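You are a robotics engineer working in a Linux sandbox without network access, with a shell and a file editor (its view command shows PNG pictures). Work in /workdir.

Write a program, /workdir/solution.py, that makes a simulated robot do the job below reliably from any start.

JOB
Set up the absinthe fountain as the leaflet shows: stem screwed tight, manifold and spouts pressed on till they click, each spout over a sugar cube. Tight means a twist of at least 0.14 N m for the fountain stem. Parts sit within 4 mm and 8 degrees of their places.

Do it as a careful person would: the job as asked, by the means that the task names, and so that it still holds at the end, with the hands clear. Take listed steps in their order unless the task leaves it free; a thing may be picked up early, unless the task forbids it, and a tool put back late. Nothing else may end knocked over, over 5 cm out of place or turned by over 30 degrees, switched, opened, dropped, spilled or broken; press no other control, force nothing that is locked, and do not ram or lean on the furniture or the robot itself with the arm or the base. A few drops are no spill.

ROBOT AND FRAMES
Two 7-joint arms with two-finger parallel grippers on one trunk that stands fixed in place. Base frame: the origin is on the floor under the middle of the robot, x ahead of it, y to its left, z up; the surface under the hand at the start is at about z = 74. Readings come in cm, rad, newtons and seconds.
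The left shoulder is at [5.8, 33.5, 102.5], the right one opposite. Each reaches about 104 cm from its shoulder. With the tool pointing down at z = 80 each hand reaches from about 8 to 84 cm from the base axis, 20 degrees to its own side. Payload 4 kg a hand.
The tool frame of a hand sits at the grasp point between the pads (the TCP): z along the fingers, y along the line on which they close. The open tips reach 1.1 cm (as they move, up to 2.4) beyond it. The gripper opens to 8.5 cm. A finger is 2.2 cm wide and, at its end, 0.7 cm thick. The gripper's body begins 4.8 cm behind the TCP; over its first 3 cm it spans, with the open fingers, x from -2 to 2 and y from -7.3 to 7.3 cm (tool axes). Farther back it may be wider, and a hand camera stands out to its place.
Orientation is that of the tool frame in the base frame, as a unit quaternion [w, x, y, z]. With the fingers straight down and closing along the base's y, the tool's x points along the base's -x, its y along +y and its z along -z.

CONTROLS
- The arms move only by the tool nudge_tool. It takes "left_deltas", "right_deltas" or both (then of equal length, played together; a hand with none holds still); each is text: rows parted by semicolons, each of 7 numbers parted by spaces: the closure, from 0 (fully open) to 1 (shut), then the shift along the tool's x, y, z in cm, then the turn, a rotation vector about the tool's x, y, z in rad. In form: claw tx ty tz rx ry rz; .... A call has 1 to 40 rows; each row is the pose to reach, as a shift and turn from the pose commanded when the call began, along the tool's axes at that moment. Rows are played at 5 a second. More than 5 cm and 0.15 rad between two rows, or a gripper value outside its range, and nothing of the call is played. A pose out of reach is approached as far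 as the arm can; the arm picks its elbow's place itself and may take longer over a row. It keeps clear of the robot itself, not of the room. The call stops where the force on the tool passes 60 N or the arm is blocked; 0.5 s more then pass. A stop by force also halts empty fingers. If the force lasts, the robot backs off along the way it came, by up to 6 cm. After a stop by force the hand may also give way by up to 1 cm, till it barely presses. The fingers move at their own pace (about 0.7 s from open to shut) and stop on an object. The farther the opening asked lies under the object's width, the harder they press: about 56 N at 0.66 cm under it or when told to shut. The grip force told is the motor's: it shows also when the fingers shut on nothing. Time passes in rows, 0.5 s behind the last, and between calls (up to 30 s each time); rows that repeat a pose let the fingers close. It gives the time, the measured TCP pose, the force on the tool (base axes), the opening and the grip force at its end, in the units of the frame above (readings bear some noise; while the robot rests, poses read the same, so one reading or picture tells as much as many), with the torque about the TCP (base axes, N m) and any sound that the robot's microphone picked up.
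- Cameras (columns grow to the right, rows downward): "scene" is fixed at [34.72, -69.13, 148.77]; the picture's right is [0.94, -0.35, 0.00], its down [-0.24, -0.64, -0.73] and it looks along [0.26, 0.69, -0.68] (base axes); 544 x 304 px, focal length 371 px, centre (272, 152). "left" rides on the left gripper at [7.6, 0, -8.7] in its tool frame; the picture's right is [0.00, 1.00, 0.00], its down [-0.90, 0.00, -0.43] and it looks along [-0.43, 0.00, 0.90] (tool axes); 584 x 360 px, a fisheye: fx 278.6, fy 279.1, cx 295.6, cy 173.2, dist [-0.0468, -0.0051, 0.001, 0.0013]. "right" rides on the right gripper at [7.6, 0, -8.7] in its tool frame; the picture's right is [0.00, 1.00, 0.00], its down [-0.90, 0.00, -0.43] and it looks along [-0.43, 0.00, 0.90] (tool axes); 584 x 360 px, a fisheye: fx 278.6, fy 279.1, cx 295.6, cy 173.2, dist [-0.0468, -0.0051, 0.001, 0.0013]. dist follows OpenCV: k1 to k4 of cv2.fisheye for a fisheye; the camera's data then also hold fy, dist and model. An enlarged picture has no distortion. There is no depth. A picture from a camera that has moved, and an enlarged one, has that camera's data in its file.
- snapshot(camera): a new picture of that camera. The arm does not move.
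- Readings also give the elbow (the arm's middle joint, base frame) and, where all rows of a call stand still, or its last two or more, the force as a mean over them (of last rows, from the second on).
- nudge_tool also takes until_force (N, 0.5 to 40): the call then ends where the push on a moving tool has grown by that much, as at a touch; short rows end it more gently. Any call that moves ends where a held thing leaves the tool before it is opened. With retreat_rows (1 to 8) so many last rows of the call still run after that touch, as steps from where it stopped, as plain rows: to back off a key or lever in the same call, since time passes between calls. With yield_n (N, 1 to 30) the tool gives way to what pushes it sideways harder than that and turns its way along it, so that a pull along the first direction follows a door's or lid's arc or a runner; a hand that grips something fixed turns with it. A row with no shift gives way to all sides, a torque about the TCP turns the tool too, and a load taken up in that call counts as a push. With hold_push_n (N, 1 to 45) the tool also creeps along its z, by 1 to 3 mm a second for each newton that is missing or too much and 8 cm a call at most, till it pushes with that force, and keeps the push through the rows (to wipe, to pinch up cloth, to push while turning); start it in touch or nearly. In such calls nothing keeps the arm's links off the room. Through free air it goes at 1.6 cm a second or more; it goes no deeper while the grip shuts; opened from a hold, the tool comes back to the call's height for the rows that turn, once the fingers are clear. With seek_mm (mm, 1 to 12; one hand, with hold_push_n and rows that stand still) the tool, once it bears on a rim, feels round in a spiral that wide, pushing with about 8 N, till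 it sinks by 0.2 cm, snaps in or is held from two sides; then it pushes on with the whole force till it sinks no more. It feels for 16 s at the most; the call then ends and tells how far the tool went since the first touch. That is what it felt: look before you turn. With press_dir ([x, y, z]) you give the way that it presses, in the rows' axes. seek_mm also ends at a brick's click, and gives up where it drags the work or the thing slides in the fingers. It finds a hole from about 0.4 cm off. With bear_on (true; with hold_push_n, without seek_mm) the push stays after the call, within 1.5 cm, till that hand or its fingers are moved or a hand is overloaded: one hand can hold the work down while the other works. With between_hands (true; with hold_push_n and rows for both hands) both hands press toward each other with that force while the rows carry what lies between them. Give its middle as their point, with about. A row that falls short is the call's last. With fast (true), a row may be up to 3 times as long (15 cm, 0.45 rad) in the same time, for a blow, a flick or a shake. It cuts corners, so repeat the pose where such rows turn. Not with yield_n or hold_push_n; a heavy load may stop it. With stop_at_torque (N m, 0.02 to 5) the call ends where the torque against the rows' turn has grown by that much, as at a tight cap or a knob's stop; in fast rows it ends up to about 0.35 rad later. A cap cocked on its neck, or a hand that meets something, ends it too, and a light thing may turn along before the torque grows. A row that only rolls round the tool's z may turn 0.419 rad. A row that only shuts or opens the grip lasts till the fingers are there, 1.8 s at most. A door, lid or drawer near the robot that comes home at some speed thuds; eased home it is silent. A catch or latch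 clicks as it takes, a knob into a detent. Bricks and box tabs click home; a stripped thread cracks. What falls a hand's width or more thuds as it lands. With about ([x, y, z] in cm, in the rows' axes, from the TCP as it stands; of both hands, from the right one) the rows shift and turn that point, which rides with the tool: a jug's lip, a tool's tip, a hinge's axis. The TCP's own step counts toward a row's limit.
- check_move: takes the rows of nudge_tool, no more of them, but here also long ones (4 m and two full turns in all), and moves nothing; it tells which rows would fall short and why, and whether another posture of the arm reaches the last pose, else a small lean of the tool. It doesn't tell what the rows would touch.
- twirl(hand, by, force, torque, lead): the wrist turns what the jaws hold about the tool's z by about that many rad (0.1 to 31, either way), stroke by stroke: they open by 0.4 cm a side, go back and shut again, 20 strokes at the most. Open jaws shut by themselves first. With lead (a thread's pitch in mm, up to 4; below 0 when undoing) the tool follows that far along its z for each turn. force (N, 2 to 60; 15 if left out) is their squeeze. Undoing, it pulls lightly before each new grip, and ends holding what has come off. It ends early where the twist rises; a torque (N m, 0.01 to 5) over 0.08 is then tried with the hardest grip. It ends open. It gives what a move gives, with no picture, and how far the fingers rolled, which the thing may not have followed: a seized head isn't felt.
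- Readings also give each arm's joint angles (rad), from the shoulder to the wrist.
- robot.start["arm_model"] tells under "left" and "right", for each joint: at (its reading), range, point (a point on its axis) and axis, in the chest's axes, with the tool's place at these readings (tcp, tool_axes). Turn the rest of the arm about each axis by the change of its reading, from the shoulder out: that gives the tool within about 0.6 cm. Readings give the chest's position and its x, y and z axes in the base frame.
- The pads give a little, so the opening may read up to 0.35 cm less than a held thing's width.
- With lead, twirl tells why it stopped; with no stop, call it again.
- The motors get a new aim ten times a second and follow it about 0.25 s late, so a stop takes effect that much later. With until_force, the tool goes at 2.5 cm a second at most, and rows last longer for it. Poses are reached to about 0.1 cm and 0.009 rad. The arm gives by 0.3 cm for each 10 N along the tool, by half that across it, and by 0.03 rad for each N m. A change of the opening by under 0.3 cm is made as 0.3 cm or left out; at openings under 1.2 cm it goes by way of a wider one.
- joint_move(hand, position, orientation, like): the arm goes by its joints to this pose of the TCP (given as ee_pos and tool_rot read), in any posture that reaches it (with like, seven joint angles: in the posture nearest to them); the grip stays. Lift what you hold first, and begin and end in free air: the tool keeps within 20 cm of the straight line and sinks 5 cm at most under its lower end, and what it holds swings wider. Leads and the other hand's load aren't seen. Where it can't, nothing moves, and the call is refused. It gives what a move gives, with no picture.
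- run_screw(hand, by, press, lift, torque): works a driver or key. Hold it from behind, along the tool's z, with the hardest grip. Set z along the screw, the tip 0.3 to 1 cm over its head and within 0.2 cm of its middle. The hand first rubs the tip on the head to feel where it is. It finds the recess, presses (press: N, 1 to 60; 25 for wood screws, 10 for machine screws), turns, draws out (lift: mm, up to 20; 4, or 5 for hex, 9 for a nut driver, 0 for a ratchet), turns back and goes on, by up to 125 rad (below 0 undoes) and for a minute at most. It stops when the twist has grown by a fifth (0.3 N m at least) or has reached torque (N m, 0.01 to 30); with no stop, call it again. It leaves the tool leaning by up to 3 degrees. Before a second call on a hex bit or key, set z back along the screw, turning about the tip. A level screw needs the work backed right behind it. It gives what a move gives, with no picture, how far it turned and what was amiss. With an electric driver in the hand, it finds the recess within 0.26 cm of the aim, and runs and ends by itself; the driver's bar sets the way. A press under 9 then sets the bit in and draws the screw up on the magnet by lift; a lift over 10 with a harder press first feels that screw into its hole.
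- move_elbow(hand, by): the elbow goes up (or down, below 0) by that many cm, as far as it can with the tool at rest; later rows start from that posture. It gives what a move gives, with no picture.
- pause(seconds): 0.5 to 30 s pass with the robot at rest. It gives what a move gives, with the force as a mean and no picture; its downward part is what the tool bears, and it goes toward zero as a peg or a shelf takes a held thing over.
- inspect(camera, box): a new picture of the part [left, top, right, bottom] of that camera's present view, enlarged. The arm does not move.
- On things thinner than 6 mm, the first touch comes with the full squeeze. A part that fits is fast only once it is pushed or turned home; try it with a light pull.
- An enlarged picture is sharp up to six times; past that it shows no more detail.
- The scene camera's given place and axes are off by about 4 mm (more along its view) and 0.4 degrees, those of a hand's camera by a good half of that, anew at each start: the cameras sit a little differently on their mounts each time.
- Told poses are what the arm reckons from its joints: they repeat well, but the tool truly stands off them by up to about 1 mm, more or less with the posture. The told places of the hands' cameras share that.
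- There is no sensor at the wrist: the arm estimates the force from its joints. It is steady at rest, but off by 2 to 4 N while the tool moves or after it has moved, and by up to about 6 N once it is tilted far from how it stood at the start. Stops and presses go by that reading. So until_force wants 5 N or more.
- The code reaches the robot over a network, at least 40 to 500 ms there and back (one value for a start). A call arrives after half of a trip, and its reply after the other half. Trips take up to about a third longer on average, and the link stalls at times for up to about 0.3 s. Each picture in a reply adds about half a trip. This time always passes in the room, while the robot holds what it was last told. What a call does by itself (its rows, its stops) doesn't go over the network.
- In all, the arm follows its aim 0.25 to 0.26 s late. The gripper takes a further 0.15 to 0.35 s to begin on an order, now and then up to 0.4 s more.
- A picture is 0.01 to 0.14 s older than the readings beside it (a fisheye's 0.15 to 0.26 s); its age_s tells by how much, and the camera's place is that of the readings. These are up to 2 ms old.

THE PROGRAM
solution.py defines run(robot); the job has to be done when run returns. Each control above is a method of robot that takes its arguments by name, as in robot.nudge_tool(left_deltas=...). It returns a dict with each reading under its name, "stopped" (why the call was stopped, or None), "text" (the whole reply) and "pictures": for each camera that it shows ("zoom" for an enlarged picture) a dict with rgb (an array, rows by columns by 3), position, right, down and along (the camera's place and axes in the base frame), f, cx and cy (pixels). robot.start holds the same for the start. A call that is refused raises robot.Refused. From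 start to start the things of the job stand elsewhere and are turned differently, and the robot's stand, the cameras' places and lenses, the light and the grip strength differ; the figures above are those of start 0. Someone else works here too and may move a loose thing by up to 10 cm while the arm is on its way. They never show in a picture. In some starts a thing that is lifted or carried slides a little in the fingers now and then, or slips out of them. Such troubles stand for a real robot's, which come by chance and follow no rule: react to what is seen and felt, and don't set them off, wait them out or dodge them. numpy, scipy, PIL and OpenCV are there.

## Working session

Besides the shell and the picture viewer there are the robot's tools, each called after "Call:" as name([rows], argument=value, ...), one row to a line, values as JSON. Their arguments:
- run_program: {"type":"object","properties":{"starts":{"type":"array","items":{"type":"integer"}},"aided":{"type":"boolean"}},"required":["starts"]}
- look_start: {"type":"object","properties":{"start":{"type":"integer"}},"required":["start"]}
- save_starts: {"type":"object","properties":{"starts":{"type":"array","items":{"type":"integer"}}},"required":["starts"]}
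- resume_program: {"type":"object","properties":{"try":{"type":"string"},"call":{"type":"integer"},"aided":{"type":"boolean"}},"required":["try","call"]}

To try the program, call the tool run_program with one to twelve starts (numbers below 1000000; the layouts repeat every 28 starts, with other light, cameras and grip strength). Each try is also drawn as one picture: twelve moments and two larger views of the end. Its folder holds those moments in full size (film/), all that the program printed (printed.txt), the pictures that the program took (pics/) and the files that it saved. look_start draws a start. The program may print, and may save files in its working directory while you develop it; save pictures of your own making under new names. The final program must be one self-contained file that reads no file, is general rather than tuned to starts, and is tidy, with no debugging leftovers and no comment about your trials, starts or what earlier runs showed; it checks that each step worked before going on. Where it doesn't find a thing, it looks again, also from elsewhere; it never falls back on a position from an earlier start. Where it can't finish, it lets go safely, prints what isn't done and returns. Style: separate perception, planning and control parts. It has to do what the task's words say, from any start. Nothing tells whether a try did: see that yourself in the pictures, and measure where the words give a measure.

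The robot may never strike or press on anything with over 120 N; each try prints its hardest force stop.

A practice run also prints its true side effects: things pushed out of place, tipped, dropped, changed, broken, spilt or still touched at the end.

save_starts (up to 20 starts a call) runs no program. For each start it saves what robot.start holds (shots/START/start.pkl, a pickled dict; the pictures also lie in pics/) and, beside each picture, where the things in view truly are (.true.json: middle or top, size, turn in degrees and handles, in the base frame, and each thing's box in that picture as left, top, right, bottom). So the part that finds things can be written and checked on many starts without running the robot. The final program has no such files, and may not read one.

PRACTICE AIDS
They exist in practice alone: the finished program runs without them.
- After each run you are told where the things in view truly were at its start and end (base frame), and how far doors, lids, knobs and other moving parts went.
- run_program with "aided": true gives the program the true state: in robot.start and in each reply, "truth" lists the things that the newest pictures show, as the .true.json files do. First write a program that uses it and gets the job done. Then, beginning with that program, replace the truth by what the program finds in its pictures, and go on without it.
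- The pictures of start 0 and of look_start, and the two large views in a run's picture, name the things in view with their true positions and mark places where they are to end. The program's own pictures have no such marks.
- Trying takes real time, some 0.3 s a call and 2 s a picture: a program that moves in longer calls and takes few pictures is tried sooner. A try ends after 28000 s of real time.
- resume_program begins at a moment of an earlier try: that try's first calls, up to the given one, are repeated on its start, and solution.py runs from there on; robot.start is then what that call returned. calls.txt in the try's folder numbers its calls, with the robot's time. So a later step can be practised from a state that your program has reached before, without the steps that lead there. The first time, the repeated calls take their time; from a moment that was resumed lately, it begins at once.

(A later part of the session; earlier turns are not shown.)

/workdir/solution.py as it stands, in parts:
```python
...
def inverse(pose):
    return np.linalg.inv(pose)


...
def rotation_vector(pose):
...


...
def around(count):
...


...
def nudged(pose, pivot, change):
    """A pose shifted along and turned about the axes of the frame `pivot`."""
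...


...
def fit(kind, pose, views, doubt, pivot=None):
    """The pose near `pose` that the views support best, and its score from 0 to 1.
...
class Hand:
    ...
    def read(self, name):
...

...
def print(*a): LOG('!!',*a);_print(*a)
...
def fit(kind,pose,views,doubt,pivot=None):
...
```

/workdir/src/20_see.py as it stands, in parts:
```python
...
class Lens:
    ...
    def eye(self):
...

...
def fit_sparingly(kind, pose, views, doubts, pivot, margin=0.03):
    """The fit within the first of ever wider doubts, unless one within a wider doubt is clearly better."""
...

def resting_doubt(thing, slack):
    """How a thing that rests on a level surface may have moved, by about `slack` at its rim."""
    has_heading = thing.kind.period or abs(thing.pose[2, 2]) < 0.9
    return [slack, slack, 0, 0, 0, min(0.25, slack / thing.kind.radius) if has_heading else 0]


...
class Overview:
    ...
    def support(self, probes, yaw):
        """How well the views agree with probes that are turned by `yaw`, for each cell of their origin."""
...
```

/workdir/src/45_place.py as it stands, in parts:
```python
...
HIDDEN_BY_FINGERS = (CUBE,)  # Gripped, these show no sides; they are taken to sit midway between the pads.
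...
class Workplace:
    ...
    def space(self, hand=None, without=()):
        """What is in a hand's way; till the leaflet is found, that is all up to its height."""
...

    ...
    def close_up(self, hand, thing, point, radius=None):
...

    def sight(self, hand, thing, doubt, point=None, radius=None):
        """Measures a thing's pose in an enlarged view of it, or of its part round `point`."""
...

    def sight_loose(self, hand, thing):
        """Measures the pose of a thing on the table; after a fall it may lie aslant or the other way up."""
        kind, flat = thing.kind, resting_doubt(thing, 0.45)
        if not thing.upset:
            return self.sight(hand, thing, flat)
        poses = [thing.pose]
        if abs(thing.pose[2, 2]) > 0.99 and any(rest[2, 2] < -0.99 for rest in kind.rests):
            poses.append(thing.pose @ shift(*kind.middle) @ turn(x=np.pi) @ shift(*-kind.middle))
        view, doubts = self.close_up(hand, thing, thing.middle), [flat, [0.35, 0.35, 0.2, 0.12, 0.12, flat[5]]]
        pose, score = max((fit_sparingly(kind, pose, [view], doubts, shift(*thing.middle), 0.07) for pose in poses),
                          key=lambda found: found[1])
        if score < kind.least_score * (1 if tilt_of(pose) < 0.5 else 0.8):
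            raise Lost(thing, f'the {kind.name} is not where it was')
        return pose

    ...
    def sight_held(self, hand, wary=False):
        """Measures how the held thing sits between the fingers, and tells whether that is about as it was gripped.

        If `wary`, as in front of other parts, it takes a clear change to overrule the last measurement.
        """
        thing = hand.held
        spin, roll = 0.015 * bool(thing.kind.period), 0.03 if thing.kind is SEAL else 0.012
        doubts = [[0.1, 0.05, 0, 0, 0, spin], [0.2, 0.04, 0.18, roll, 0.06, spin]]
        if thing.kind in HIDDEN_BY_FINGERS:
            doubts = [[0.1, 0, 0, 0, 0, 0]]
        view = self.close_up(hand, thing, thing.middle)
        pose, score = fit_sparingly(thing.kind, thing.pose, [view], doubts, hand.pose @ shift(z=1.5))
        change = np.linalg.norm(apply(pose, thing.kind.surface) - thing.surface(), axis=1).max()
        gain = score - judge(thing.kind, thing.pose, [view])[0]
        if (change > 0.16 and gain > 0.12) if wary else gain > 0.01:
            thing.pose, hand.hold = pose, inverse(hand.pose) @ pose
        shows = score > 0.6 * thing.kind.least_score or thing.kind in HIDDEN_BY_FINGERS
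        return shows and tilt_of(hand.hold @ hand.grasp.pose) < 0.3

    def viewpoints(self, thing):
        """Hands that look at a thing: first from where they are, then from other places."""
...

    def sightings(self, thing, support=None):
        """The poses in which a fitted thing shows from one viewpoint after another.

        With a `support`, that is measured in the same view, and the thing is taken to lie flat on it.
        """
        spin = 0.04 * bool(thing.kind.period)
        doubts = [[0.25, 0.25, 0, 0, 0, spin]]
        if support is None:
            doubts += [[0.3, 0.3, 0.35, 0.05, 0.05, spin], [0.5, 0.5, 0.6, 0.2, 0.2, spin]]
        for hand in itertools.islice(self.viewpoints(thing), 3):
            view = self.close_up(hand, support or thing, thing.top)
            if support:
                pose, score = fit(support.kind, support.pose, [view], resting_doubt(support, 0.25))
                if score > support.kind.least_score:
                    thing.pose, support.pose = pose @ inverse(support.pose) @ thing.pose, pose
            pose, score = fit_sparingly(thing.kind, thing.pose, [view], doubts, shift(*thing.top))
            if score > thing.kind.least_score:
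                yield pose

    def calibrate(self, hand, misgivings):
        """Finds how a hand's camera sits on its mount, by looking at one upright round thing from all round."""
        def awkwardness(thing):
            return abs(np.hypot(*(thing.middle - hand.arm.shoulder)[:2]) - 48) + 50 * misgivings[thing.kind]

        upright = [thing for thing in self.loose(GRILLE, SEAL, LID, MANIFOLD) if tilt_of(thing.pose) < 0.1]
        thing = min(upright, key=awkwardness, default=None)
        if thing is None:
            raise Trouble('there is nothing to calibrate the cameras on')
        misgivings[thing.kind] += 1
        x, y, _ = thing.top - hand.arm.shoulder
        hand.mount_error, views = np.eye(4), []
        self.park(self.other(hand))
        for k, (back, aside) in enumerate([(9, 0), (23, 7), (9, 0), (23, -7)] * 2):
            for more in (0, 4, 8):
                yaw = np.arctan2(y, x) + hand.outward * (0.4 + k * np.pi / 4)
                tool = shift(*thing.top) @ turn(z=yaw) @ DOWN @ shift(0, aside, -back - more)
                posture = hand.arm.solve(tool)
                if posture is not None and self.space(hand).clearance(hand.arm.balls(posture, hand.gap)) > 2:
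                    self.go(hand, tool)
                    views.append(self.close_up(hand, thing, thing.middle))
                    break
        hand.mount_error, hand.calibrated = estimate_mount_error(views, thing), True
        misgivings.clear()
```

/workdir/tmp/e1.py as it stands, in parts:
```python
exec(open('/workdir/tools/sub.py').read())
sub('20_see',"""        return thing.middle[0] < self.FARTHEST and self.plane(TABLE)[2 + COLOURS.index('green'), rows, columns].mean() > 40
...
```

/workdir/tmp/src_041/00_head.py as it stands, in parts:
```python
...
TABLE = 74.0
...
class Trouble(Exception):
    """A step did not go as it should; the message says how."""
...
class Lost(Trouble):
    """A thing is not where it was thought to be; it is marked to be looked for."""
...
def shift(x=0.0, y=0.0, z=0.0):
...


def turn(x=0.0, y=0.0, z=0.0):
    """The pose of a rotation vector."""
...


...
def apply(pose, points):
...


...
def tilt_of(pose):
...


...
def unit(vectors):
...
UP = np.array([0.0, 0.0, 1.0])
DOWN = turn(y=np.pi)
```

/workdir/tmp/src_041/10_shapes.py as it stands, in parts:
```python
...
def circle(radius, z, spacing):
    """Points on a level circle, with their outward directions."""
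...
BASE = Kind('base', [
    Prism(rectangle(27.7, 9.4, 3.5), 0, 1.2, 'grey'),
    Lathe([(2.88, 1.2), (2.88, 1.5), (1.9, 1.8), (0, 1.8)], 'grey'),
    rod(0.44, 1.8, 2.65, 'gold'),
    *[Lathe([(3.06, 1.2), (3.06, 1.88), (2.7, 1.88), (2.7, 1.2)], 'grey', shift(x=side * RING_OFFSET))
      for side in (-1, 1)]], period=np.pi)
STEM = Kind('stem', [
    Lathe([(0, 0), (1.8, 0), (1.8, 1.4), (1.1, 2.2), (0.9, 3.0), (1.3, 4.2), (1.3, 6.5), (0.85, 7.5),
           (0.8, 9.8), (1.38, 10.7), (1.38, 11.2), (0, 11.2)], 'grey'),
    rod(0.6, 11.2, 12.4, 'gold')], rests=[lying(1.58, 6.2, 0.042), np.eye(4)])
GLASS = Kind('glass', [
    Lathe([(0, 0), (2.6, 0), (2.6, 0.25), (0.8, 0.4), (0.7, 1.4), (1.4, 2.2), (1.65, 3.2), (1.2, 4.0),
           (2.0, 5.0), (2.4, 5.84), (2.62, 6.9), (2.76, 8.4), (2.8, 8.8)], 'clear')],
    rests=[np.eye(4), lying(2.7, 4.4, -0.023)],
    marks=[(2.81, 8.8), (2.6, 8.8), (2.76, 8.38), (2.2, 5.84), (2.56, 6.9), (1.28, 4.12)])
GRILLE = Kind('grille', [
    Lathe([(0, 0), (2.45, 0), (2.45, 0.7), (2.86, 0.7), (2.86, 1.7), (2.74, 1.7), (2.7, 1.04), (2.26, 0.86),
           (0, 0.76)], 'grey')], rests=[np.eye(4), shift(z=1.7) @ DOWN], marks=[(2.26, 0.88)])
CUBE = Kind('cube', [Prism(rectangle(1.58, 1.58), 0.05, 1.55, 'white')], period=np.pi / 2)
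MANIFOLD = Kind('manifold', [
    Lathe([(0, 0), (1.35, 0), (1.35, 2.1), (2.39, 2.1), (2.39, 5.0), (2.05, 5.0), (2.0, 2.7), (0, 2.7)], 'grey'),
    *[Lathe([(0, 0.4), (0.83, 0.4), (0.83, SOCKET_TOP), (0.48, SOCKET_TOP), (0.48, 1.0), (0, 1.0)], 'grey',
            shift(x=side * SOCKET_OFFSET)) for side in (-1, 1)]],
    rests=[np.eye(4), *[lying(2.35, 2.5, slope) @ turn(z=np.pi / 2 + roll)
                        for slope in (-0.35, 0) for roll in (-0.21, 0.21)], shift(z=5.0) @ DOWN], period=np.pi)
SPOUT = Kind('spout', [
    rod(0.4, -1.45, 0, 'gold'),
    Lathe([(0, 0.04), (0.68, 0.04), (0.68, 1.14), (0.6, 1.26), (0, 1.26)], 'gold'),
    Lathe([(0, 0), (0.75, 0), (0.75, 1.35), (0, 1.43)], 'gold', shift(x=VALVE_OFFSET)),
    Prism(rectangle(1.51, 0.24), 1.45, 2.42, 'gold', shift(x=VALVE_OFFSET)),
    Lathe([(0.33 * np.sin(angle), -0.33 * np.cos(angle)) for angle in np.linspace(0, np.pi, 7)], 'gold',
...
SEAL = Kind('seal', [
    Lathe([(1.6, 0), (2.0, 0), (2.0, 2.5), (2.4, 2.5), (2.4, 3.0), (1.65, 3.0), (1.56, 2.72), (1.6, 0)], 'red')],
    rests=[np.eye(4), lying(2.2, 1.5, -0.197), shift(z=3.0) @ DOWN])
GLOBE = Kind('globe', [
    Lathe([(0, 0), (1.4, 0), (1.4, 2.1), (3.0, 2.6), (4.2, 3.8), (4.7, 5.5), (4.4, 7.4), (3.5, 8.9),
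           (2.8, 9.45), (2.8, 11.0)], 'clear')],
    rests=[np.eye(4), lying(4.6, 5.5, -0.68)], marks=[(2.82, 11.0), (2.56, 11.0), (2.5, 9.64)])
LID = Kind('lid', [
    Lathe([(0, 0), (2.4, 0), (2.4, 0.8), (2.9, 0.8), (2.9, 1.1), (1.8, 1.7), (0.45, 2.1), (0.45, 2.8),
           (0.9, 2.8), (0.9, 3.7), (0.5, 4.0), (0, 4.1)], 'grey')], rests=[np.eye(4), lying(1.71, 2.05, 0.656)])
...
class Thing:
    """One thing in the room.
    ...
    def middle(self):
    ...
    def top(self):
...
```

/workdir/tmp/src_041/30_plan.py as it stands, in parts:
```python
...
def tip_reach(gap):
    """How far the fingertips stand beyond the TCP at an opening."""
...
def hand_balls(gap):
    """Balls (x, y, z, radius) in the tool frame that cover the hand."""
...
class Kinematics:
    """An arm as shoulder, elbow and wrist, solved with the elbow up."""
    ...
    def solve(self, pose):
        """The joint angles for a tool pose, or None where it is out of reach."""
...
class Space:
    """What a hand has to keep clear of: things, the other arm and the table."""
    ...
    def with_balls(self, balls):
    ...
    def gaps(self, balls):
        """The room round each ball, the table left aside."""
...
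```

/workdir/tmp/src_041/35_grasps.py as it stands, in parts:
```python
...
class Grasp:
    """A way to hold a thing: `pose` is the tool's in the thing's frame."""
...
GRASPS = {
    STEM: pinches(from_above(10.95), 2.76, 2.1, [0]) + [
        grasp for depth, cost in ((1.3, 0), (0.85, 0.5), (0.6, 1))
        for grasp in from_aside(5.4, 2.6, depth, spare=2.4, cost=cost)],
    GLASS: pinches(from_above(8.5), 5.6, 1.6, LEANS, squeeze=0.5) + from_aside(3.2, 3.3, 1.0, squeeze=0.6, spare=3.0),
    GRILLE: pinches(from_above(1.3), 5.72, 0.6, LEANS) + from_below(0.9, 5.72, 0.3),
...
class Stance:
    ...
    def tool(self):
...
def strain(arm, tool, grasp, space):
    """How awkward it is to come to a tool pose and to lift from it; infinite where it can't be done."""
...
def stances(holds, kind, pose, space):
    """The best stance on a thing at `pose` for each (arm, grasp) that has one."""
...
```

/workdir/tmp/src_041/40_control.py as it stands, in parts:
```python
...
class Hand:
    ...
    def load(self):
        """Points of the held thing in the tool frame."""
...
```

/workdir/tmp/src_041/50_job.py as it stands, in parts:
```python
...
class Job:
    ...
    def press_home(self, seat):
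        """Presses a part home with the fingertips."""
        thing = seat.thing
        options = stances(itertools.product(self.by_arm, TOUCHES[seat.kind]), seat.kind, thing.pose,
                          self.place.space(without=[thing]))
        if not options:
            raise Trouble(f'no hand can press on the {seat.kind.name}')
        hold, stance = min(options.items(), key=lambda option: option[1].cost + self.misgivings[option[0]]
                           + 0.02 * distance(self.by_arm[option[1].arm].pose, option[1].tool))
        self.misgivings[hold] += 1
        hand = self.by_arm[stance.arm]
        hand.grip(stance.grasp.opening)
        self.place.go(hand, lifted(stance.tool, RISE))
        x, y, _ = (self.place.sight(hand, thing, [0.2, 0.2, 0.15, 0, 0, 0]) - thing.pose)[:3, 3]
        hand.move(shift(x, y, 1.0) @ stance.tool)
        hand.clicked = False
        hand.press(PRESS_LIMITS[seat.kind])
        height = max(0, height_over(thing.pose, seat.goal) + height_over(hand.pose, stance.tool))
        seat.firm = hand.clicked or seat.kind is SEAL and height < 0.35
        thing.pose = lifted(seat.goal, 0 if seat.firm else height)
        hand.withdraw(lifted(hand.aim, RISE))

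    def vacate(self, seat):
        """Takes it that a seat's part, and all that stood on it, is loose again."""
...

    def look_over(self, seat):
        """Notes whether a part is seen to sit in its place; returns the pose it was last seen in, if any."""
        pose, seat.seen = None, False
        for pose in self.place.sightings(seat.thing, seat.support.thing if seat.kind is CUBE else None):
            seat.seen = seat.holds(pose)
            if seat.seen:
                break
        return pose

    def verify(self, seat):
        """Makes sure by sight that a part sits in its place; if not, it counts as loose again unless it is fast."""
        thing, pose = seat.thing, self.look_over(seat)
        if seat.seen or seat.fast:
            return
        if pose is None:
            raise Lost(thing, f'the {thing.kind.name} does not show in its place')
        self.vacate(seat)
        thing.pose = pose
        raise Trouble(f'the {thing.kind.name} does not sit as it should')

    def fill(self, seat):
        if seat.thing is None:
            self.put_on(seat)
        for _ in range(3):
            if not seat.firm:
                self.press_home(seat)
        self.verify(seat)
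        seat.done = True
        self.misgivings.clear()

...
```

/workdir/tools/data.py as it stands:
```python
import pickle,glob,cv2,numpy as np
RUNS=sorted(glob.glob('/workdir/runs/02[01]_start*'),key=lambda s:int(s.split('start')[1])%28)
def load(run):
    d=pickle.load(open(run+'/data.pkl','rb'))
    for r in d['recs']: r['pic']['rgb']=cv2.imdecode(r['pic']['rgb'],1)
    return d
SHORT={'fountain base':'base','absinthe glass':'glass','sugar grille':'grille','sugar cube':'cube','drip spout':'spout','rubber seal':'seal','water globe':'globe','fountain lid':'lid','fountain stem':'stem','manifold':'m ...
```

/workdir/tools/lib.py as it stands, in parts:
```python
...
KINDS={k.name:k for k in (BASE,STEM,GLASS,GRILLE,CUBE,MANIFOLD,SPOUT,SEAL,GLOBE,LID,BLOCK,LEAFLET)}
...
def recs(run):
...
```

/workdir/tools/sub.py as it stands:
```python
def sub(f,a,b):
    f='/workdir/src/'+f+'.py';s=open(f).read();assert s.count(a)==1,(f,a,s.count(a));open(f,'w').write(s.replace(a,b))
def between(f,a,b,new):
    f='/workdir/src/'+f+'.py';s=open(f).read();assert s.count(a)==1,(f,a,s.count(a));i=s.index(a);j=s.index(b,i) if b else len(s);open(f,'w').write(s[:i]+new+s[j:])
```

```bash
cd /workdir; grep -l "seek_mm" runs/*/solution.py 2>/dev/null | head; python3 tools/st.py 041 2>&1 | cut -c1-250; python3 tools/st.py 040 2>&1 | cut -c1-250
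cat > tmp/tip2.py <<'E'
exec(open('/workdir/tools/lib.py').read())
out={}
for run in sys.argv[1:]:
    seen=set()
    for r in recs(run):
        if not r['truth'] or r['who'][0] not in('sight_held','sightings') or r['kind']=='cube': continue
        key=(r['kind'],r['who'][0],r['who'][1]);
        if key in seen: continue
        seen.add(key)
        k=KINDS[r['kind']];v,pose,piv=r['v'],r['pose'],r['pivot'];spin=.02*bool(k.period)
        starts=[nudged(pose,piv,[0,0,0,.3*np.cos(a),.3*np.sin(a),0]) for a in around(6)]
        P,s=max([fit(k,s,[v],[.4,.4,.4,.15,.15,spin],piv) for s in starts],key=lambda f:f[1])
        out.setdefault(key[:2],[]).append((round(s-r['s'],2),round(np.degrees(np.linalg.norm(rotation_vector(P@inverse(r['P']))))),run[-2:],r['n']))
for k,x in sorted(out.items()): print(k,len(x),sorted(x)[::-1][:4])
E
(python3 tmp/tip2.py 041_start69 041_start87 041_start88 041_start90 041_start91 > tmp/a.txt &  python3 tmp/tip2.py 040_start64 040_start65 040_start66 040_start67 040_start68 > tmp/b.txt; wait); cat tmp/a.txt tmp/b.txt | sed 's/np.float64//g'
```

```text
runs/017_start1/solution.py
runs/018_start1/solution.py
runs/019_start1/solution.py
runs/020_start0/solution.py
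runs/020_start2/solution.py
runs/021_start11/solution.py
runs/021_start13/solution.py
runs/021_start29/solution.py
runs/021_start3/solution.py
runs/021_start32/solution.py
041_start69 ste^1 gla1 gla1 gri1 gri1 cub1 cub1 man1 spo^2 spo^1 sea2 glo1 lid1
041_start86 ste^2 gla1 gla1 gri1 gri12 cub1 cub1 ! cub1 ! cub1 ! cub1 ! cub1 ! cub1 ! cub1 ! cub1 ! cub1 ! cub1 ! ! ! ! ! ! ! !
041_start87 ste^2 gla1 gla1 gri1 gri1 cub1 cub1 man1 spo^ ! spo^ ! spo^1 spo1 sea8 glo1 lid1
041_start88 ste^1 gla1 gla1 gri1 gri1 cub1 cub1 man1 spo^1 spo^1 sea10 glo2 lid1
041_start89 ste^1 gla1 gla1 gri1 gri1 cub1 cub1 man1 spo^1 spo~ spo^ ! spo~ ! ! spo~ ! ! spo~ ! ! spo~ ! ! ! ! ! ! !
041_start90 ste^1 gla1 gla1 gri1 gri1 cub1 cub1 man2 spo^1 spo^1 sea7 glo1 lid1
041_start91 ste~ ste^1 gla1 gla ! gla2 gri1 gri1 cub1 cub1 man1 spo^5 spo^1 sea1 glo1 lid1
041_start92 ste^1 gla1 gla1 gri1 gri1 cub1 cub1 man1 spo^2 spo^5 sea16 ! sea ! ! ! ! sea ! ! ! ! ! ! ! !
040_start64 ste^1 gla1 gla1 gri1 gri1 cub1 cub1 man1 spo^1 spo^1 sea ! sea8 glo1 lid1
040_start65 ste^1 gla1 gla1 gri1 gri ! gri1 cub1 cub1 man ! man1 spo^2 spo^1 sea ! sea5 glo4 lid1
040_start66 ste^1 gla1 gla1 gri1 gri1 cub1 cub1 man1 spo~ spo^2 spo^ ! spo^1 sea10@15 glo1 lid1
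040_start67 ste^1 gla1 gla1 gri1 gri1 cub1 cub1 man1 spo^1 spo^1 sea5 glo2 lid1
040_start68 ste^1 gla1 gla1 gri1 gri1 cub1 cub1 man1 spo^1 spo^1 sea1 glo1 lid1
040_start69 ste^1 gla1 gla1 gri1 gri1 cub1 cub1 man1 spo^ ! ! ! ! ! ! ! ! ! ! ! ! ! ! !
040_start84 ste^1 gla1 gla1 gri1 gri1 cub1 cub1 ! cub1 man2 spo^ ! spo^1 spo^2 sea2 glo1 lid1
040_start85 ste^1 gla1 gla1 gri1 gri1 cub1 cub1 man1 spo^1 spo^1 sea2 glo1 lid1
('glass', 'sight_held') 5 [(0.0, 1, '91', 144), (-0.0, 0, '90', 122), (0.0, 0, '88', 128), (0.0, 0, '87', 129)]
('glass', 'sightings') 5 [(0.03, 0, '90', 127), (0.02, 0, '91', 149), (0.01, 1, '88', 133), (0.0, 0, '87', 134)]
('globe', 'sight_held') 5 [(0.03, 1, '87', 511), (0.02, 1, '88', 460), (0.0, 1, '91', 456), (0.0, 0, '90', 442)]
('globe', 'sightings') 5 [(0.03, 2, '69', 423), (0.03, 1, '91', 461), (0.01, 2, '90', 447), (0.0, 0, '88', 469)]
('grille', 'sight_held') 5 [(0.03, 0, '88', 166), (0.02, 1, '90', 158), (0.02, 0, '87', 167), (0.01, 0, '91', 202)]
('grille', 'sightings') 5 [(0.01, 1, '87', 172), (0.01, 0, '91', 207), (-0.0, 0, '90', 163), (-0.0, 0, '88', 171)]
('lid', 'sight_held') 5 [(0.02, 0, '69', 442), (0.01, 0, '88', 484), (0.0, 0, '91', 483), (0.0, 0, '90', 460)]
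('lid', 'sightings') 5 [(0.01, 0, '69', 447), (0.0, 0, '91', 488), (0.0, 0, '90', 465), (-0.0, 0, '88', 489)]
('manifold', 'sight_held') 5 [(0.19, 3, '87', 240), (0.15, 1, '90', 235), (0.02, 1, '88', 243), (0.02, 1, '69', 239)]
('manifold', 'sightings') 6 [(0.03, 0, '91', 295), (0.01, 1, '90', 260), (0.01, 1, '69', 257), (0.01, 0, '88', 260)]
('seal', 'sight_held') 10 [(0.01, 1, '88', 429), (0.01, 0, '88', 379), (0.01, 0, '87', 437), (-0.0, 0, '91', 425)]
('seal', 'sightings') 5 [(0.02, 0, '87', 498), (0.01, 0, '88', 447), (0.0, 0, '91', 442), (0.0, 0, '90', 427)]
('spout', 'sight_held') 11 [(0.23, 2, '69', 286), (0.03, 4, '90', 276), (0.02, 2, '90', 295), (0.02, 0, '88', 277)]
('spout', 'sightings') 5 [(0.03, 3, '88', 303), (0.03, 1, '87', 394), (0.02, 1, '69', 303), (0.01, 1, '91', 354)]
('stem', 'sight_held') 11 [(0.02, 15, '87', 82), (0.02, 1, '69', 86), (0.01, 16, '88', 84), (-0.0, 11, '91', 99)]
('stem', 'sightings') 5 [(0.03, 0, '90', 109), (0.02, 1, '69', 110), (0.01, 1, '88', 112), (-0.0, 1, '87', 115)]
('glass', 'sight_held') 5 [(0.02, 0, '65', 124), (0.01, 0, '66', 119), (0.0, 0, '68', 120), (-0.0, 0, '67', 130)]
('glass', 'sightings') 5 [(0.02, 0, '64', 126), (0.01, 0, '66', 124), (-0.0, 0, '68', 125), (0.0, 0, '67', 135)]
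('globe', 'sight_held') 5 [(0.03, 1, '66', 489), (0.02, 1, '68', 408), (0.0, 1, '67', 437), (0.0, 0, '65', 500)]
('globe', 'sightings') 5 [(0.02, 1, '68', 413), (0.02, 1, '67', 446), (0.01, 0, '64', 449), (-0.0, 1, '66', 494)]
('grille', 'sight_held') 5 [(0.03, 0, '66', 157), (-0.0, 0, '68', 159), (-0.0, 0, '67', 171), (-0.0, 0, '65', 163)]
('grille', 'sightings') 5 [(0.02, 0, '67', 176), (0.01, 0, '68', 164), (0.01, 0, '66', 162), (0.01, 0, '65', 168)]
('lid', 'sight_held') 5 [(0.04, 0, '64', 466), (0.01, 0, '67', 462), (-0.0, 0, '68', 430), (-0.0, 0, '66', 511)]
('lid', 'sightings') 5 [(0.03, 0, '66', 516), (-0.0, 0, '68', 435), (0.0, 0, '67', 467), (0.0, 0, '65', 538)]
('manifold', 'sight_held') 5 [(0.01, 1, '66', 232), (0.01, 0, '64', 234), (-0.0, 0, '68', 236), (-0.0, 0, '67', 250)]
('manifold', 'sightings') 5 [(0.02, 0, '67', 267), (0.01, 1, '64', 249), (0.01, 0, '68', 252), (0.0, 0, '66', 251)]
('seal', 'sight_held') 10 [(0.02, 1, '66', 457), (0.01, 0, '68', 362), (-0.0, 1, '67', 400), (0.0, 0, '68', 376)]
('seal', 'sightings') 5 [(0.02, 0, '67', 421), (0.02, 0, '66', 475), (0.01, 0, '68', 394), (0.0, 0, '65', 487)]
('spout', 'sight_held') 11 [(0.03, 1, '67', 300), (0.02, 2, '68', 269), (0.02, 1, '66', 280), (0.01, 2, '66', 263)]
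('spout', 'sightings') 5 [(0.01, 7, '65', 350), (0.01, 2, '64', 292), (0.01, 0, '66', 308), (0.0, 1, '67', 309)]
('stem', 'sight_held') 10 [(0.24, 2, '66', 82), (0.07, 24, '64', 84), (0.04, 17, '67', 86), (0.02, 6, '68', 82)]
('stem', 'sightings') 5 [(0.02, 0, '66', 106), (0.02, 0, '65', 110), (0.01, 1, '68', 106), (0.01, 0, '64', 108)]
```

```bash
cd /workdir
cat > tmp/tip3.py <<'E'
exec(open('/workdir/tools/lib.py').read())
BOX={'spout':(3.125,0,.475),'stem':(0,0,6.2),'manifold':(0,0,2.5)}
ims=[]
for run,n in (('041_start87',240),('041_start90',235),('041_start69',286),('040_start66',82)):
    r=[r for r in recs(run) if r['n']==n][-1]
    k=KINDS[r['kind']];v,pose,piv=r['v'],r['pose'],r['pivot'];spin=.02*bool(k.period)
    starts=[nudged(pose,piv,[0,0,0,.3*np.cos(a),.3*np.sin(a),0]) for a in around(6)]
    P,s=max([fit(k,s,[v],[.4,.4,.4,.15,.15,spin],piv) for s in starts],key=lambda f:f[1])
    t=min(r['truth'],key=lambda t:np.linalg.norm(apply(P,BOX[k.name])-t['centre']))
    print(run,n,k.name,r['who'],'old %.2f'%r['s'],apply(r['P'],BOX[k.name])-t['centre'],'%.1f'%np.degrees(tilt_of(r['P'])),'new %.2f'%s,apply(P,BOX[k.name])-t['centre'],'%.1f'%np.degrees(tilt_of(P)),'true',t['tilt'], 'local',apply(inverse(piv),apply(P,BOX[k.name]))-apply(inverse(piv),apply(pose,BOX[k.name])))
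E
python3 tmp/tip3.py; git -C /workdir status >/dev/null 2>&1; grep -n "shows_holes" src/*.py
```

```text
041_start87 240 manifold ['sight_held', 'insert'] old 0.54 [ 0.   -0.24 -0.59] 2.3 new 0.72 [-0.07 -0.04 -0.09] 0.2 true 1 local [-0.03 -0.32  0.01]
041_start90 235 manifold ['sight_held', 'insert'] old 0.53 [-0.14 -0.41 -0.31] 0.6 new 0.67 [-0.15 -0.12  0.09] 1.2 true 1 local [-0.11 -0.28 -0.09]
041_start69 286 spout ['sight_held', 'insert'] old 0.48 [ 0.12  0.01 -0.01] 0.4 new 0.70 [ 0.   -0.15 -0.06] 1.4 true 1 local [ 0.04 -0.32  0.03]
040_start66 82 stem ['sight_held', 'hand_over'] old 0.28 [ 0.13  0.06 -0.08] 0.1 new 0.53 [-0.08  0.34 -0.03] 1.5 true 0 local [-0.05  0.32  0.21]
src/20_see.py:198:def shows_holes(view, pose):
src/45_place.py:103:                    if not shows_holes(self.close_up(hand, thing, thing.middle), thing.pose):
```

```bash
cd /workdir; python3 - <<'E'
exec(open('/workdir/tools/sub.py').read())
sub('20_see','''def resting_doubt(thing, slack):''','''def fit_widely(kind, pose, views, doubts, pivot, margin=0.03):
    """The sparing fit, unless the thing fits much better when it is first tipped to one side or another."""
    best = fit_sparingly(kind, pose, views, doubts, pivot, margin)
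    starts = [nudged(pose, pivot, [0, 0, 0, 0.3 * np.cos(angle), 0.3 * np.sin(angle), 0]) for angle in around(6)]
    tipped = max((fit(kind, start, views, [0.4, 0.4, 0.4, 0.15, 0.15, doubts[-1][5]], pivot) for start in starts),
                 key=lambda found: found[1])
    return tipped if tipped[1] > best[1] + 0.11 else best


def resting_doubt(thing, slack):''')
sub('45_place','''        pose, score = max((fit_sparingly(kind, pose, [view], doubts, shift(*thing.middle), 0.07) for pose in poses),''','''        pose, score = max((fit_widely(kind, pose, [view], doubts, shift(*thing.middle), 0.07) for pose in poses),''')
between('45_place',"        doubts = [[0.1, 0.05, 0, 0, 0, spin], [0.2, 0.04","        change = np.linalg",'''        doubts = [[0.1, 0.05, 0, 0, 0, spin], [0.2, 0.04, 0.18, roll, 0.06, spin]]
        view, pivot = self.close_up(hand, thing, thing.middle), hand.pose @ shift(z=1.5)
        if thing.kind in HIDDEN_BY_FINGERS:
            pose, score = fit(thing.kind, thing.pose, [view], [0.1, 0, 0, 0, 0, 0], pivot)
        else:
            pose, score = fit_widely(thing.kind, thing.pose, [view], doubts, pivot)
''')
sub('45_place','''        return shows and tilt_of(hand.hold @ hand.grasp.pose) < 0.3''','''        return shows and tilt_of(hand.hold @ hand.grasp.pose) < (0.15 if thing.kind is SEAL else 0.3)''')
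between('45_place',"    def sightings(self, thing, support=None):","    def calibrate",'''    def sight_fitted(self, hand, thing, support=None):
        """The pose in which a fitted thing shows, or None.

        With a `support`, that is measured in the same view, and the thing is taken to lie flat on it.
        """
        kind, spin = thing.kind, 0.04 * bool(thing.kind.period)
        views, flat = [self.close_up(hand, support or thing, thing.top)], [0.25, 0.25, 0, 0, 0, spin]
        if support:
            pose, score = fit(support.kind, support.pose, views, resting_doubt(support, 0.25))
            if score > support.kind.least_score:
                thing.pose, support.pose = pose @ inverse(support.pose) @ thing.pose, pose
            pose, score = fit(kind, thing.pose, views, flat)
        else:
            doubts = flat, [0.3, 0.3, 0.35, 0.05, 0.05, spin], [0.5, 0.5, 0.6, 0.2, 0.2, spin]
            pose, score = fit_widely(kind, thing.pose, views, doubts, shift(*thing.top))
        return pose if score > kind.least_score else None

    def sightings(self, thing, support=None):
        """The poses in which a fitted thing shows from one viewpoint after another."""
        poses = (self.sight_fitted(hand, thing, support) for hand in itertools.islice(self.viewpoints(thing), 3))
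        return (pose for pose in poses if pose is not None)

''')
sub('50_job','''        x, y, _ = (self.place.sight(hand, thing, [0.2, 0.2, 0.15, 0, 0, 0]) - thing.pose)[:3, 3]
''','''        pose = self.place.sight_fitted(hand, thing)
        if pose is None or tilt_of(pose) > 0.25:
            self.reject(seat, pose)
        x, y, _ = apply(pose @ inverse(thing.pose), stance.tool[:3, 3] - 2.4 * UP) - stance.tool[:3, 3]
''')
between('50_job',"    def verify(self, seat):","    def fill(",'''    def verify(self, seat):
        """Makes sure by sight that a part sits in its place; one that is fast is left as it is."""
        pose = self.look_over(seat)
        if not (seat.seen or seat.fast):
            self.reject(seat, pose)

''')
sub('50_job','''    def look_over(self, seat):''','''    def reject(self, seat, pose):
        """Takes it that a seat's part is loose again: at `pose`, or somewhere if that is None."""
        thing = seat.thing
        if pose is None:
            raise Lost(thing, f'the {thing.kind.name} does not show in its place')
        self.vacate(seat)
        thing.pose, thing.upset = pose, True
        raise Trouble(f'the {thing.kind.name} does not sit as it should')

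    def look_over(self, seat):''')
E
cat tmp/pb.py; sed -n 1,40p tmp/mc.py
```

```text
exec(open('tools/lib.py').read())
st=pickle.load(open('shots/1/start.pkl','rb'))
arms=[Kinematics(st['arm_model'][s],st['chest position']) for s in('left','right')]
rng=np.random.default_rng(0);H=turn(z=np.pi)
steps=[(STEM,shift(z=1.8)),(GLASS,shift(9.7,0,1.2)),(GLASS,shift(-9.7,0,1.2)),(GRILLE,shift(9.7,0,9.3)),(GRILLE,shift(-9.7,0,9.3)),(CUBE,shift(9.7,0,10.05)),(CUBE,shift(-9.7,0,10.05)),(MANIFOLD,shift(z=12.85)),(SPOUT,shift(3.4,0,15.5)),(SPOUT,H@shift(3.4,0,15.5)),(SEAL,shift(z=15.4)),(GLOBE,shift(z=16.65)),(LID,shift(z=26.85))]
for n in (3,7,8,10,12):
  k=steps[n][0]
  for where in('base','beside'):
    ok=0;N=0;t0=time.time()
    while N<14 and time.time()-t0<40:
        B=shift(rng.uniform(46,66),rng.uniform(-5,12),TABLE)@turn(z=rng.uniform(0,6.3))
        things=[Thing(BASE,B)]+[Thing(a,B@g) for a,g in steps[:n]];sp=Space(things);rest=k.rests[rng.integers(len(k.rests))]
        if where=='base': P=B@shift(rng.uniform(-13,13),rng.uniform(-4.5,4.5),1.2)@turn(z=rng.uniform(0,6.3))@rest
        else: P=B@shift(rng.uniform(-13,13),rng.uniform(5,10),0)@turn(z=rng.uniform(0,6.3))@rest
        th=Thing(k,P);S=th.surface()
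        d=sp.tree.query(S[S[:,2]>P[2,3]*0+(75.55 if where=='base' else 0)])[0].min()
        if d<0.3 or (where=='beside' and d>0.8): continue
        N+=1;ok+=bool(stances(itertools.product(arms,GRASPS[k]),k,P,sp))
    print(k.name,where,ok,'/',N,flush=True)
exec(open('tools/lib.py').read())
src=open('src/50_job.py').read();exec(src[:src.index('class Job')])
st=pickle.load(open('shots/1/start.pkl','rb'))
arms=[Kinematics(st['arm_model'][s],st['chest position']) for s in('left','right')];nm={arms[0]:'L',arms[1]:'R'}
homes={a:a.solve(shift(33,46*s,TABLE+32)@turn(z=0.9*s)@DOWN) for a,s in zip(arms,(1,-1))}
LAY=[[t for t in load(r)['things'] if t['name'] in SHORT] for r in RUNS]
_g=grow_route;G=[0]
def grow_route(*a): G[0]+=1;return _g(*a)
def layout(rng):
    T=[Thing(*true_pose(t)) for t in LAY[rng.integers(len(LAY))]]
    if not any(t.kind is LEAFLET for t in T): T.append(Thing(LEAFLET,shift(90,8,74)@turn(z=-np.pi/2)))
    for t in T:
        if t.kind in(LEAFLET,BLOCK,CUBE): continue
        sp=Space([u for u in T if u is not t]);old=t.pose
        for _ in range(30):
            m=shift(*t.middle[:2]);t.pose=shift(*rng.normal(0,5,2))@m@turn(z=rng.uniform(0,6.3))@inverse(m)@old
            if sp.tree.query(t.surface())[0].min()>3 and 35<t.middle[0]<(68 if t.kind is BASE else 82) and (-5<t.middle[1]<26 if t.kind is BASE else -45<t.middle[1]<58): break
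            t.pose=old
    return T
def job(seed):
    rng=np.random.default_rng(seed);T=layout(rng);base=Seat(BASE,None,np.eye(4),0);base.thing=[t for t in T if t.kind is BASE][0];Q=dict(homes);bad=[]
    def go(a,tool,held,gap,load,what,park=True):
        o=arms[a is arms[0]];rest=[t for t in T if t is not held]
        if park and np.abs(Q[o]-homes[o]).max()>1e-6:
            if plan_route(o,Q[o],homes[o],Space(rest,a.balls(Q[a],gap,load)),5,None) is None: bad.append('park '+what)
            Q[o]=homes[o]
        q=a.solve(tool)
        if q is None: bad.append('unsolved '+what);return
        if plan_route(a,Q[a],q,Space(rest,o.balls(Q[o],2.5)),gap,load) is None: bad.append('route '+what)
        Q[a]=q
    def at(a,tool):
        q=a.solve(tool)
        if q is not None: Q[a]=q
    for seat in leaflet_steps(base):
        k=seat.kind;th=min([t for t in T if t.kind is k and not t.fitted],key=lambda t:distance(t.pose,seat.goal))
        try:
          for _ in range(3):
            X=plan_transfer(arms,th,seat.goal,Space([t for t in T if t is not th]),Counter());p=X.pick;ld=lambda s:apply(inverse(s.grasp.pose),k.surface[::5])
            go(p.arm,p.tool@shift(z=-BACK),None,p.grasp.opening,None,k.name+' pick');at(p.arm,lifted(p.tool,RISE))
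            if X.meeting:
```

```bash
cd /workdir; python3 - <<'E'
exec(open('/workdir/tools/sub.py').read())
sub('50_job','''        x, y, _ = apply(pose @ inverse(thing.pose), stance.tool[:3, 3] - 2.4 * UP) - stance.tool[:3, 3]
''','''        x, y, _ = apply(pose, seat.kind.middle) - thing.middle
''')
E
cat > tmp/s89.py <<'E'
exec(open('tools/lib.py').read())
st=pickle.load(open('shots/1/start.pkl','rb'))
arms=[Kinematics(st['arm_model'][s],st['chest position']) for s in('left','right')]
H=turn(z=np.pi)
steps=[(STEM,shift(z=1.8)),(GLASS,shift(9.7,0,1.2)),(GLASS,shift(-9.7,0,1.2)),(GRILLE,shift(9.7,0,9.3)),(GRILLE,shift(-9.7,0,9.3)),(CUBE,shift(9.7,0,10.05)),(CUBE,shift(-9.7,0,10.05)),(MANIFOLD,shift(z=12.85)),(SPOUT,shift(3.4,0,15.5)),(SPOUT,H@shift(3.4,0,15.5)),(SEAL,shift(z=15.4)),(GLOBE,shift(z=16.65)),(LID,shift(z=26.85))]
R=pickle.load(open('runs/041_start89/rec.pkl','rb'))
P=[r for r in R if r['n']==379][-1]['P'];B=[r for r in R if r['kind']=='base'][-1]['P']
things=[Thing(BASE,B)]+[Thing(a,B@g) for a,g in steps[:9]];sp=Space(things)
if __name__=='__main__':
  print(P,B)
  for g in GRASPS[SPOUT]:
    if g.fits: continue
    T=P@g.pose;tips=apply(T,[(x, side * (g.width / 2 + y), tip_reach(g.width)) for x in (-1.1, 1.1) for y in (0, 0.7) for side in (-1, 1)])
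    if T[2,2]>0: continue
    hb=hand_balls(g.opening);b=np.c_[apply(T,hb[:,:3]),hb[:,3]]
    print(g.width,'lean %.0f'%(180-np.degrees(tilt_of(T))),T[:3,2],'tips %.2f'%(tips[:,2].min()-TABLE),'room %.2f'%sp.gaps(b).min(),hb[sp.gaps(b).argmin()],[a.solve(T) is not None for a in arms],[round(strain(a,T,g,sp),1) for a in arms])
E
python3 tmp/s89.py
```

```text
[[-0.53 -0.06  0.85 63.75]
 [ 0.82  0.22  0.53  3.04]
 [-0.22  0.97 -0.07 75.78]
 [ 0.    0.    0.    1.  ]] [[ 0.13 -0.99  0.   70.7 ]
 [ 0.99  0.13  0.   14.96]
 [ 0.    0.    1.   74.  ]
 [ 0.    0.    0.    1.  ]]
2.53 lean 13 [ 0.06 -0.22 -0.97] tips -0.07 room -0.29 [0.   2.91 0.99 0.7 ] [True, True] [inf, inf]
7.49 lean 13 [ 0.06 -0.22 -0.97] tips -0.56 room 0.50 [  5.6   0.  -15.4   2.6] [True, True] [inf, inf]
2.53 lean 4 [-0.07 -0.01 -1.  ] tips 0.39 room -0.55 [ -4.2   0.  -10.    2.8] [True, True] [inf, inf]
7.49 lean 17 [ 0.28 -0.08 -0.96] tips -0.44 room 1.10 [0.65 4.6  0.73 0.45] [True, True] [inf, inf]
2.53 lean 17 [-0.21  0.21 -0.95] tips 0.38 room -1.68 [  0.    0.  -10.    3.9] [True, True] [inf, inf]
7.49 lean 29 [ 0.48  0.07 -0.88] tips -0.46 room 1.44 [0.65 4.6  0.73 0.45] [True, True] [inf, inf]
2.53 lean 13 [ 0.06 -0.22 -0.97] tips -0.07 room -0.29 [ 0.   -2.91  0.99  0.7 ] [True, True] [inf, inf]
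7.49 lean 13 [ 0.06 -0.22 -0.97] tips -0.56 room 0.68 [ 0.   -5.96 -7.9   1.8 ] [True, False] [inf, inf]
2.53 lean 28 [ 0.2  -0.43 -0.88] tips -0.05 room -0.32 [ 0.   -2.61  1.79  0.45] [True, False] [inf, inf]
7.49 lean 23 [-0.16 -0.35 -0.92] tips -0.54 room -1.32 [ 0.   -5.96 -7.9   1.8 ] [True, False] [inf, inf]
2.53 lean 43 [ 0.32 -0.6  -0.73] tips -0.03 room -0.04 [ 0.   -2.61  1.79  0.45] [True, False] [inf, inf]
7.49 lean 36 [-0.37 -0.46 -0.81] tips -0.52 room -4.64 [  0.    0.  -18.    4.8] [True, False] [inf, inf]
```

```bash
cd /workdir; cat dev/drop.py dev/top.py dev/short.py tools/build.sh
```

```text
def _drops(self):
    self.get_ready(False);place=self.place;rng=np.random.default_rng(int(place.things[1].middle[0]*100))
    for kind in (GRILLE,LID,MANIFOLD,SEAL,GLOBE,GLASS):
        for thing in place.loose(kind):
            for k in range(4):
                try:
                    space=place.space(without=[thing])
                    st=min(stances(itertools.product(self.by_arm,[g for g in GRASPS[kind] if g.fits]),kind,thing.pose,space).values(),key=lambda s:s.cost)
                    hand=self.by_arm[st.arm];self.pick(hand,thing,st)
                    spot=free_poses(kind,np.eye(4),place.space())[0];h=rng.uniform(3,8) if kind in(GLASS,GLOBE) else rng.uniform(6,18)
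                    a=rng.uniform(0,6.3);way=np.array([np.cos(a),np.sin(a),0])*rng.uniform(0.3,1.5)
                    tool=shift(*spot[:2,3]-thing.pose[:2,3]-4*way[:2],h-RISE)@hand.aim
                    if hand.arm.solve(tool) is None: tool=lifted(hand.aim,h-RISE)
                    place.go(hand,tool);hand.held=None;hand.claw=0
                    hand.play([shift(*way*j)@tool for j in range(1,7)])
                    hand.line(lifted(hand.aim,14));hand.call('pause',seconds=3);hand.snapshot(np.zeros((0,4)))
                    ts=[t for t in _TRUTH[0] if t['name']==_LONG[kind.name]];t=min(ts,key=lambda t:np.linalg.norm(thing.middle[:2]-t['centre'][:2]))
                    _print(f"{kind.name} h{h:.0f} v{5*np.linalg.norm(way):.0f} -> tilt {t['tilt']} z {t['foot_top_z']} off {np.linalg.norm(thing.middle[:2]-t['centre'][:2]):.0f}")
                    thing.pose=shift(*t['centre'][:2],TABLE)@turn(z=np.radians(t['yaw']))
                    place.look_down(hand,thing.middle,14);place.close_up(hand,thing,thing.middle,7)
                    if t['tilt']>5: LOG('TOPPLED',t);break
                except (Trouble,ValueError) as e:
                    _print(kind.name,e);[self.get_clear(h) for h in self.hands];break
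Job.run=_drops

def _topple(self,thing,rest):
    kind=thing.kind;place=self.place;arms=list(self.by_arm);space=place.space(without=[thing])
    for spot in free_poses(kind,rest,place.space())[:12]:
        try: T=plan_transfer(arms,Thing(kind,spot),thing.pose,space,Counter())
        except Trouble: continue
        if T.meeting or T.final and kind is not SEAL: break
    hand=self.by_arm[T.place.arm];self.pick(hand,thing,T.place)
    if T.meeting: hand=self.hand_over(T.meeting[1],T.meeting[0])
    self.put_down(hand,T.pick);thing.missed=True
class _Spot:
    def __init__(s,kind,goal): s.kind,s.goal=kind,goal
def _test(self):
    self.get_ready(False);place=self.place
    cases=[(SEAL,1),(GLASS,1),(MANIFOLD,1),(SEAL,1)] if place.things[1].middle[0]>51 else [(SEAL,2),(MANIFOLD,5),(GLASS,1)]
    for j,(kind,k) in enumerate(cases):
        if j==3: GRASPS[SEAL][:]=[g for i,g in enumerate(GRASPS[SEAL]) if i not in(1,2)]
        try:
            thing=place.loose(kind)[0];others=place.loose(kind)[1:];goal=thing.pose.copy()
            LOG('== TOPPLE',kind.name,k);_topple(self,thing,kind.rests[k]);LOG('== TOPPLED',_f(thing.middle))
        except Trouble as e: print('topple',kind.name,k,e)
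        for o in others: o.kind=copy.copy(o.kind)
        for n in range(4):
            try:
                STOCK[kind]-=len(others)
                try: self.get_ready(False)
                finally: STOCK[kind]+=len(others)
                hand,st=self.bring(_Spot(kind,goal));thing=hand.held;self.put_down(hand,st)
                thing.upset=True;P=place.sight_loose(hand,thing);print(kind.name,k,'back, tilt',round(np.degrees(tilt_of(P))),'off',round(distance(P,goal),2));break
            except Trouble as e: print(kind.name,k,e)
        for o in others: o.kind=kind
        self.misgivings.clear()
    thing=place.loose(GLOBE)[0];rest=lying(4.75,5.5,-0.3 if place.things[1].middle[0]>51 else 0.1)
    holds=list(itertools.product(self.by_arm,GRASPS[GLOBE]));space=place.space(without=[thing]);picks=stances(holds,GLOBE,thing.pose,space)
    st=next(st for spot in free_poses(GLOBE,rest,space) for st in stances(picks,GLOBE,spot,space).values())
    hand=self.by_arm[st.arm];self.pick(hand,thing,picks[st.arm,st.grasp]);self.put_down(hand,st)
    for k in range(3):
        place.look_down(hand,thing.middle,22);hand.call('pause',seconds=8);place.close_up(hand,thing,thing.middle,12);print([t for t in _TRUTH[0] if 'globe' in t['name']])
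Job.run=_test

# ---- dev only: leave out glasses, grilles and cubes
_ls=leaflet_steps
def leaflet_steps(base): return [s for s in _ls(base) if s.kind not in (GLASS,GRILLE,CUBE)]
#!/bin/bash
cd /workdir; cat src/*.py > solution.py; for f in "$@"; do cat dev/$f.py >> solution.py; done; python3 -c "import solution" && wc -l solution.py; rm -rf __pycache__
```

```bash
cd /workdir; cat >> src/35_grasps.py <<'E'
def free_strokes(thing, space):
    """Level shifts that take a thing out to free table without its running into anything."""
    surface = thing.surface()
    body = np.c_[surface, np.zeros(len(surface))][surface[:, 2] > surface[:, 2].min() + 0.45]
    for way in circle(1, 0, 0.3)[0]:
        room = np.array([space.gaps(body + [*way * length, 0]).min() for length in range(15)])
        length = np.argmax(room > min(4, room.max() - 0.01))
        if length and room[length] > 2 and room[:length].min() > min(0.2, room[0] - 0.1):
            yield way * length


def plan_sweep(arms, thing, space):
    """An arm and the two tool poses between which its shut fingertips push a thing to free table, or None."""
    offsets, random, options = thing.surface() - thing.middle, np.random.default_rng(0), []
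    fingertips = Grasp(np.eye(4), 0, 0, 0, 0, False)
    beside = space.with_balls(np.c_[thing.surface(), np.zeros(len(offsets))])
    for stroke, arm in itertools.product(list(free_strokes(thing, space)) * 150, arms):
        way, height = unit(stroke), random.uniform(TABLE + 0.2, thing.top[2] + 0.3)
        run_up = random.uniform(0.8, 2) - (offsets[np.abs(offsets @ np.cross(UP, way)) < 1.2] @ way).min()
        start = (shift(*(thing.middle - run_up * way)[:2], height) @ turn(*random.uniform(-0.75, 0.75, 2))
                 @ turn(z=random.uniform(-np.pi, np.pi)) @ DOWN @ shift(z=-tip_reach(0)))
        cost = strain(arm, start, fingertips, beside) + abs(height - thing.middle[2] + 0.5)
        path = [shift(*share * (stroke + way)) @ start for share in (0.2, 0.4, 0.7, 1)]
        if cost < np.inf and all(strain(arm, tool, fingertips, space) < np.inf for tool in path):
            options.append((cost + 0.2 * np.linalg.norm(stroke), arm, start, path[-1]))
    return min(options, key=lambda option: option[0])[1:] if options else None


E
python3 - <<'E'
s=open('/workdir/tmp/pb.py').read()
s=s.replace("ok=0;N=0;","ok=0;N=0;sw=0;TT=[];").replace("<40","<100").replace("N<14","N<16")
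s=s.replace("N+=1;ok+=bool(stances(itertools.product(arms,GRASPS[k]),k,P,sp))","""N+=1;g=bool(stances(itertools.product(arms,GRASPS[k]),k,P,sp));ok+=g
        if not g: t1=time.time();r=plan_sweep(arms,th,sp);sw+=r is not None;TT.append((len(list(free_strokes(th,sp))),int(r is not None),round(time.time()-t1)))""")
s=s.replace("print(k.name,where,ok,'/',N,flush=True)","print(k.name,where,ok,'+',sw,'/',N,TT,flush=True)").replace("for n in (3,7,8,10,12)","for n in map(int,sys.argv[1:])")
open('/workdir/tmp/pb2.py','w').write(s)
E
(python3 tmp/pb2.py 7 8 > tmp/a.txt & python3 tmp/pb2.py 10 12 > tmp/b.txt; wait); cat tmp/a.txt tmp/b.txt
```

```text
manifold base 8 + 8 / 16 [(9, 1, 11), (7, 1, 7), (5, 1, 4), (8, 1, 8), (5, 1, 6), (9, 1, 11), (7, 1, 9), (6, 1, 6)]
manifold beside 13 + 3 / 16 [(10, 1, 14), (11, 1, 11), (10, 1, 13)]
spout base 3 + 1 / 16 [(7, 0, 3), (4, 0, 2), (7, 0, 3), (4, 0, 2), (4, 0, 2), (4, 0, 2), (5, 0, 2), (4, 0, 2), (8, 1, 3), (4, 0, 2), (2, 0, 1), (7, 0, 3), (6, 0, 2)]
spout beside 14 + 2 / 16 [(10, 1, 2), (10, 1, 3)]
seal base 7 + 1 / 16 [(8, 0, 6), (11, 0, 6), (9, 0, 6), (4, 0, 2), (7, 0, 4), (10, 1, 4), (7, 0, 5), (7, 0, 3), (5, 0, 2)]
seal beside 14 + 2 / 16 [(11, 1, 7), (10, 1, 5)]
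lid base 7 + 4 / 16 [(7, 0, 4), (11, 1, 5), (7, 0, 3), (9, 1, 6), (8, 1, 4), (10, 1, 5), (7, 0, 4), (9, 0, 4), (6, 0, 3)]
lid beside 10 + 6 / 16 [(11, 1, 8), (10, 1, 6), (11, 1, 6), (11, 1, 6), (13, 1, 9), (11, 1, 6)]
```

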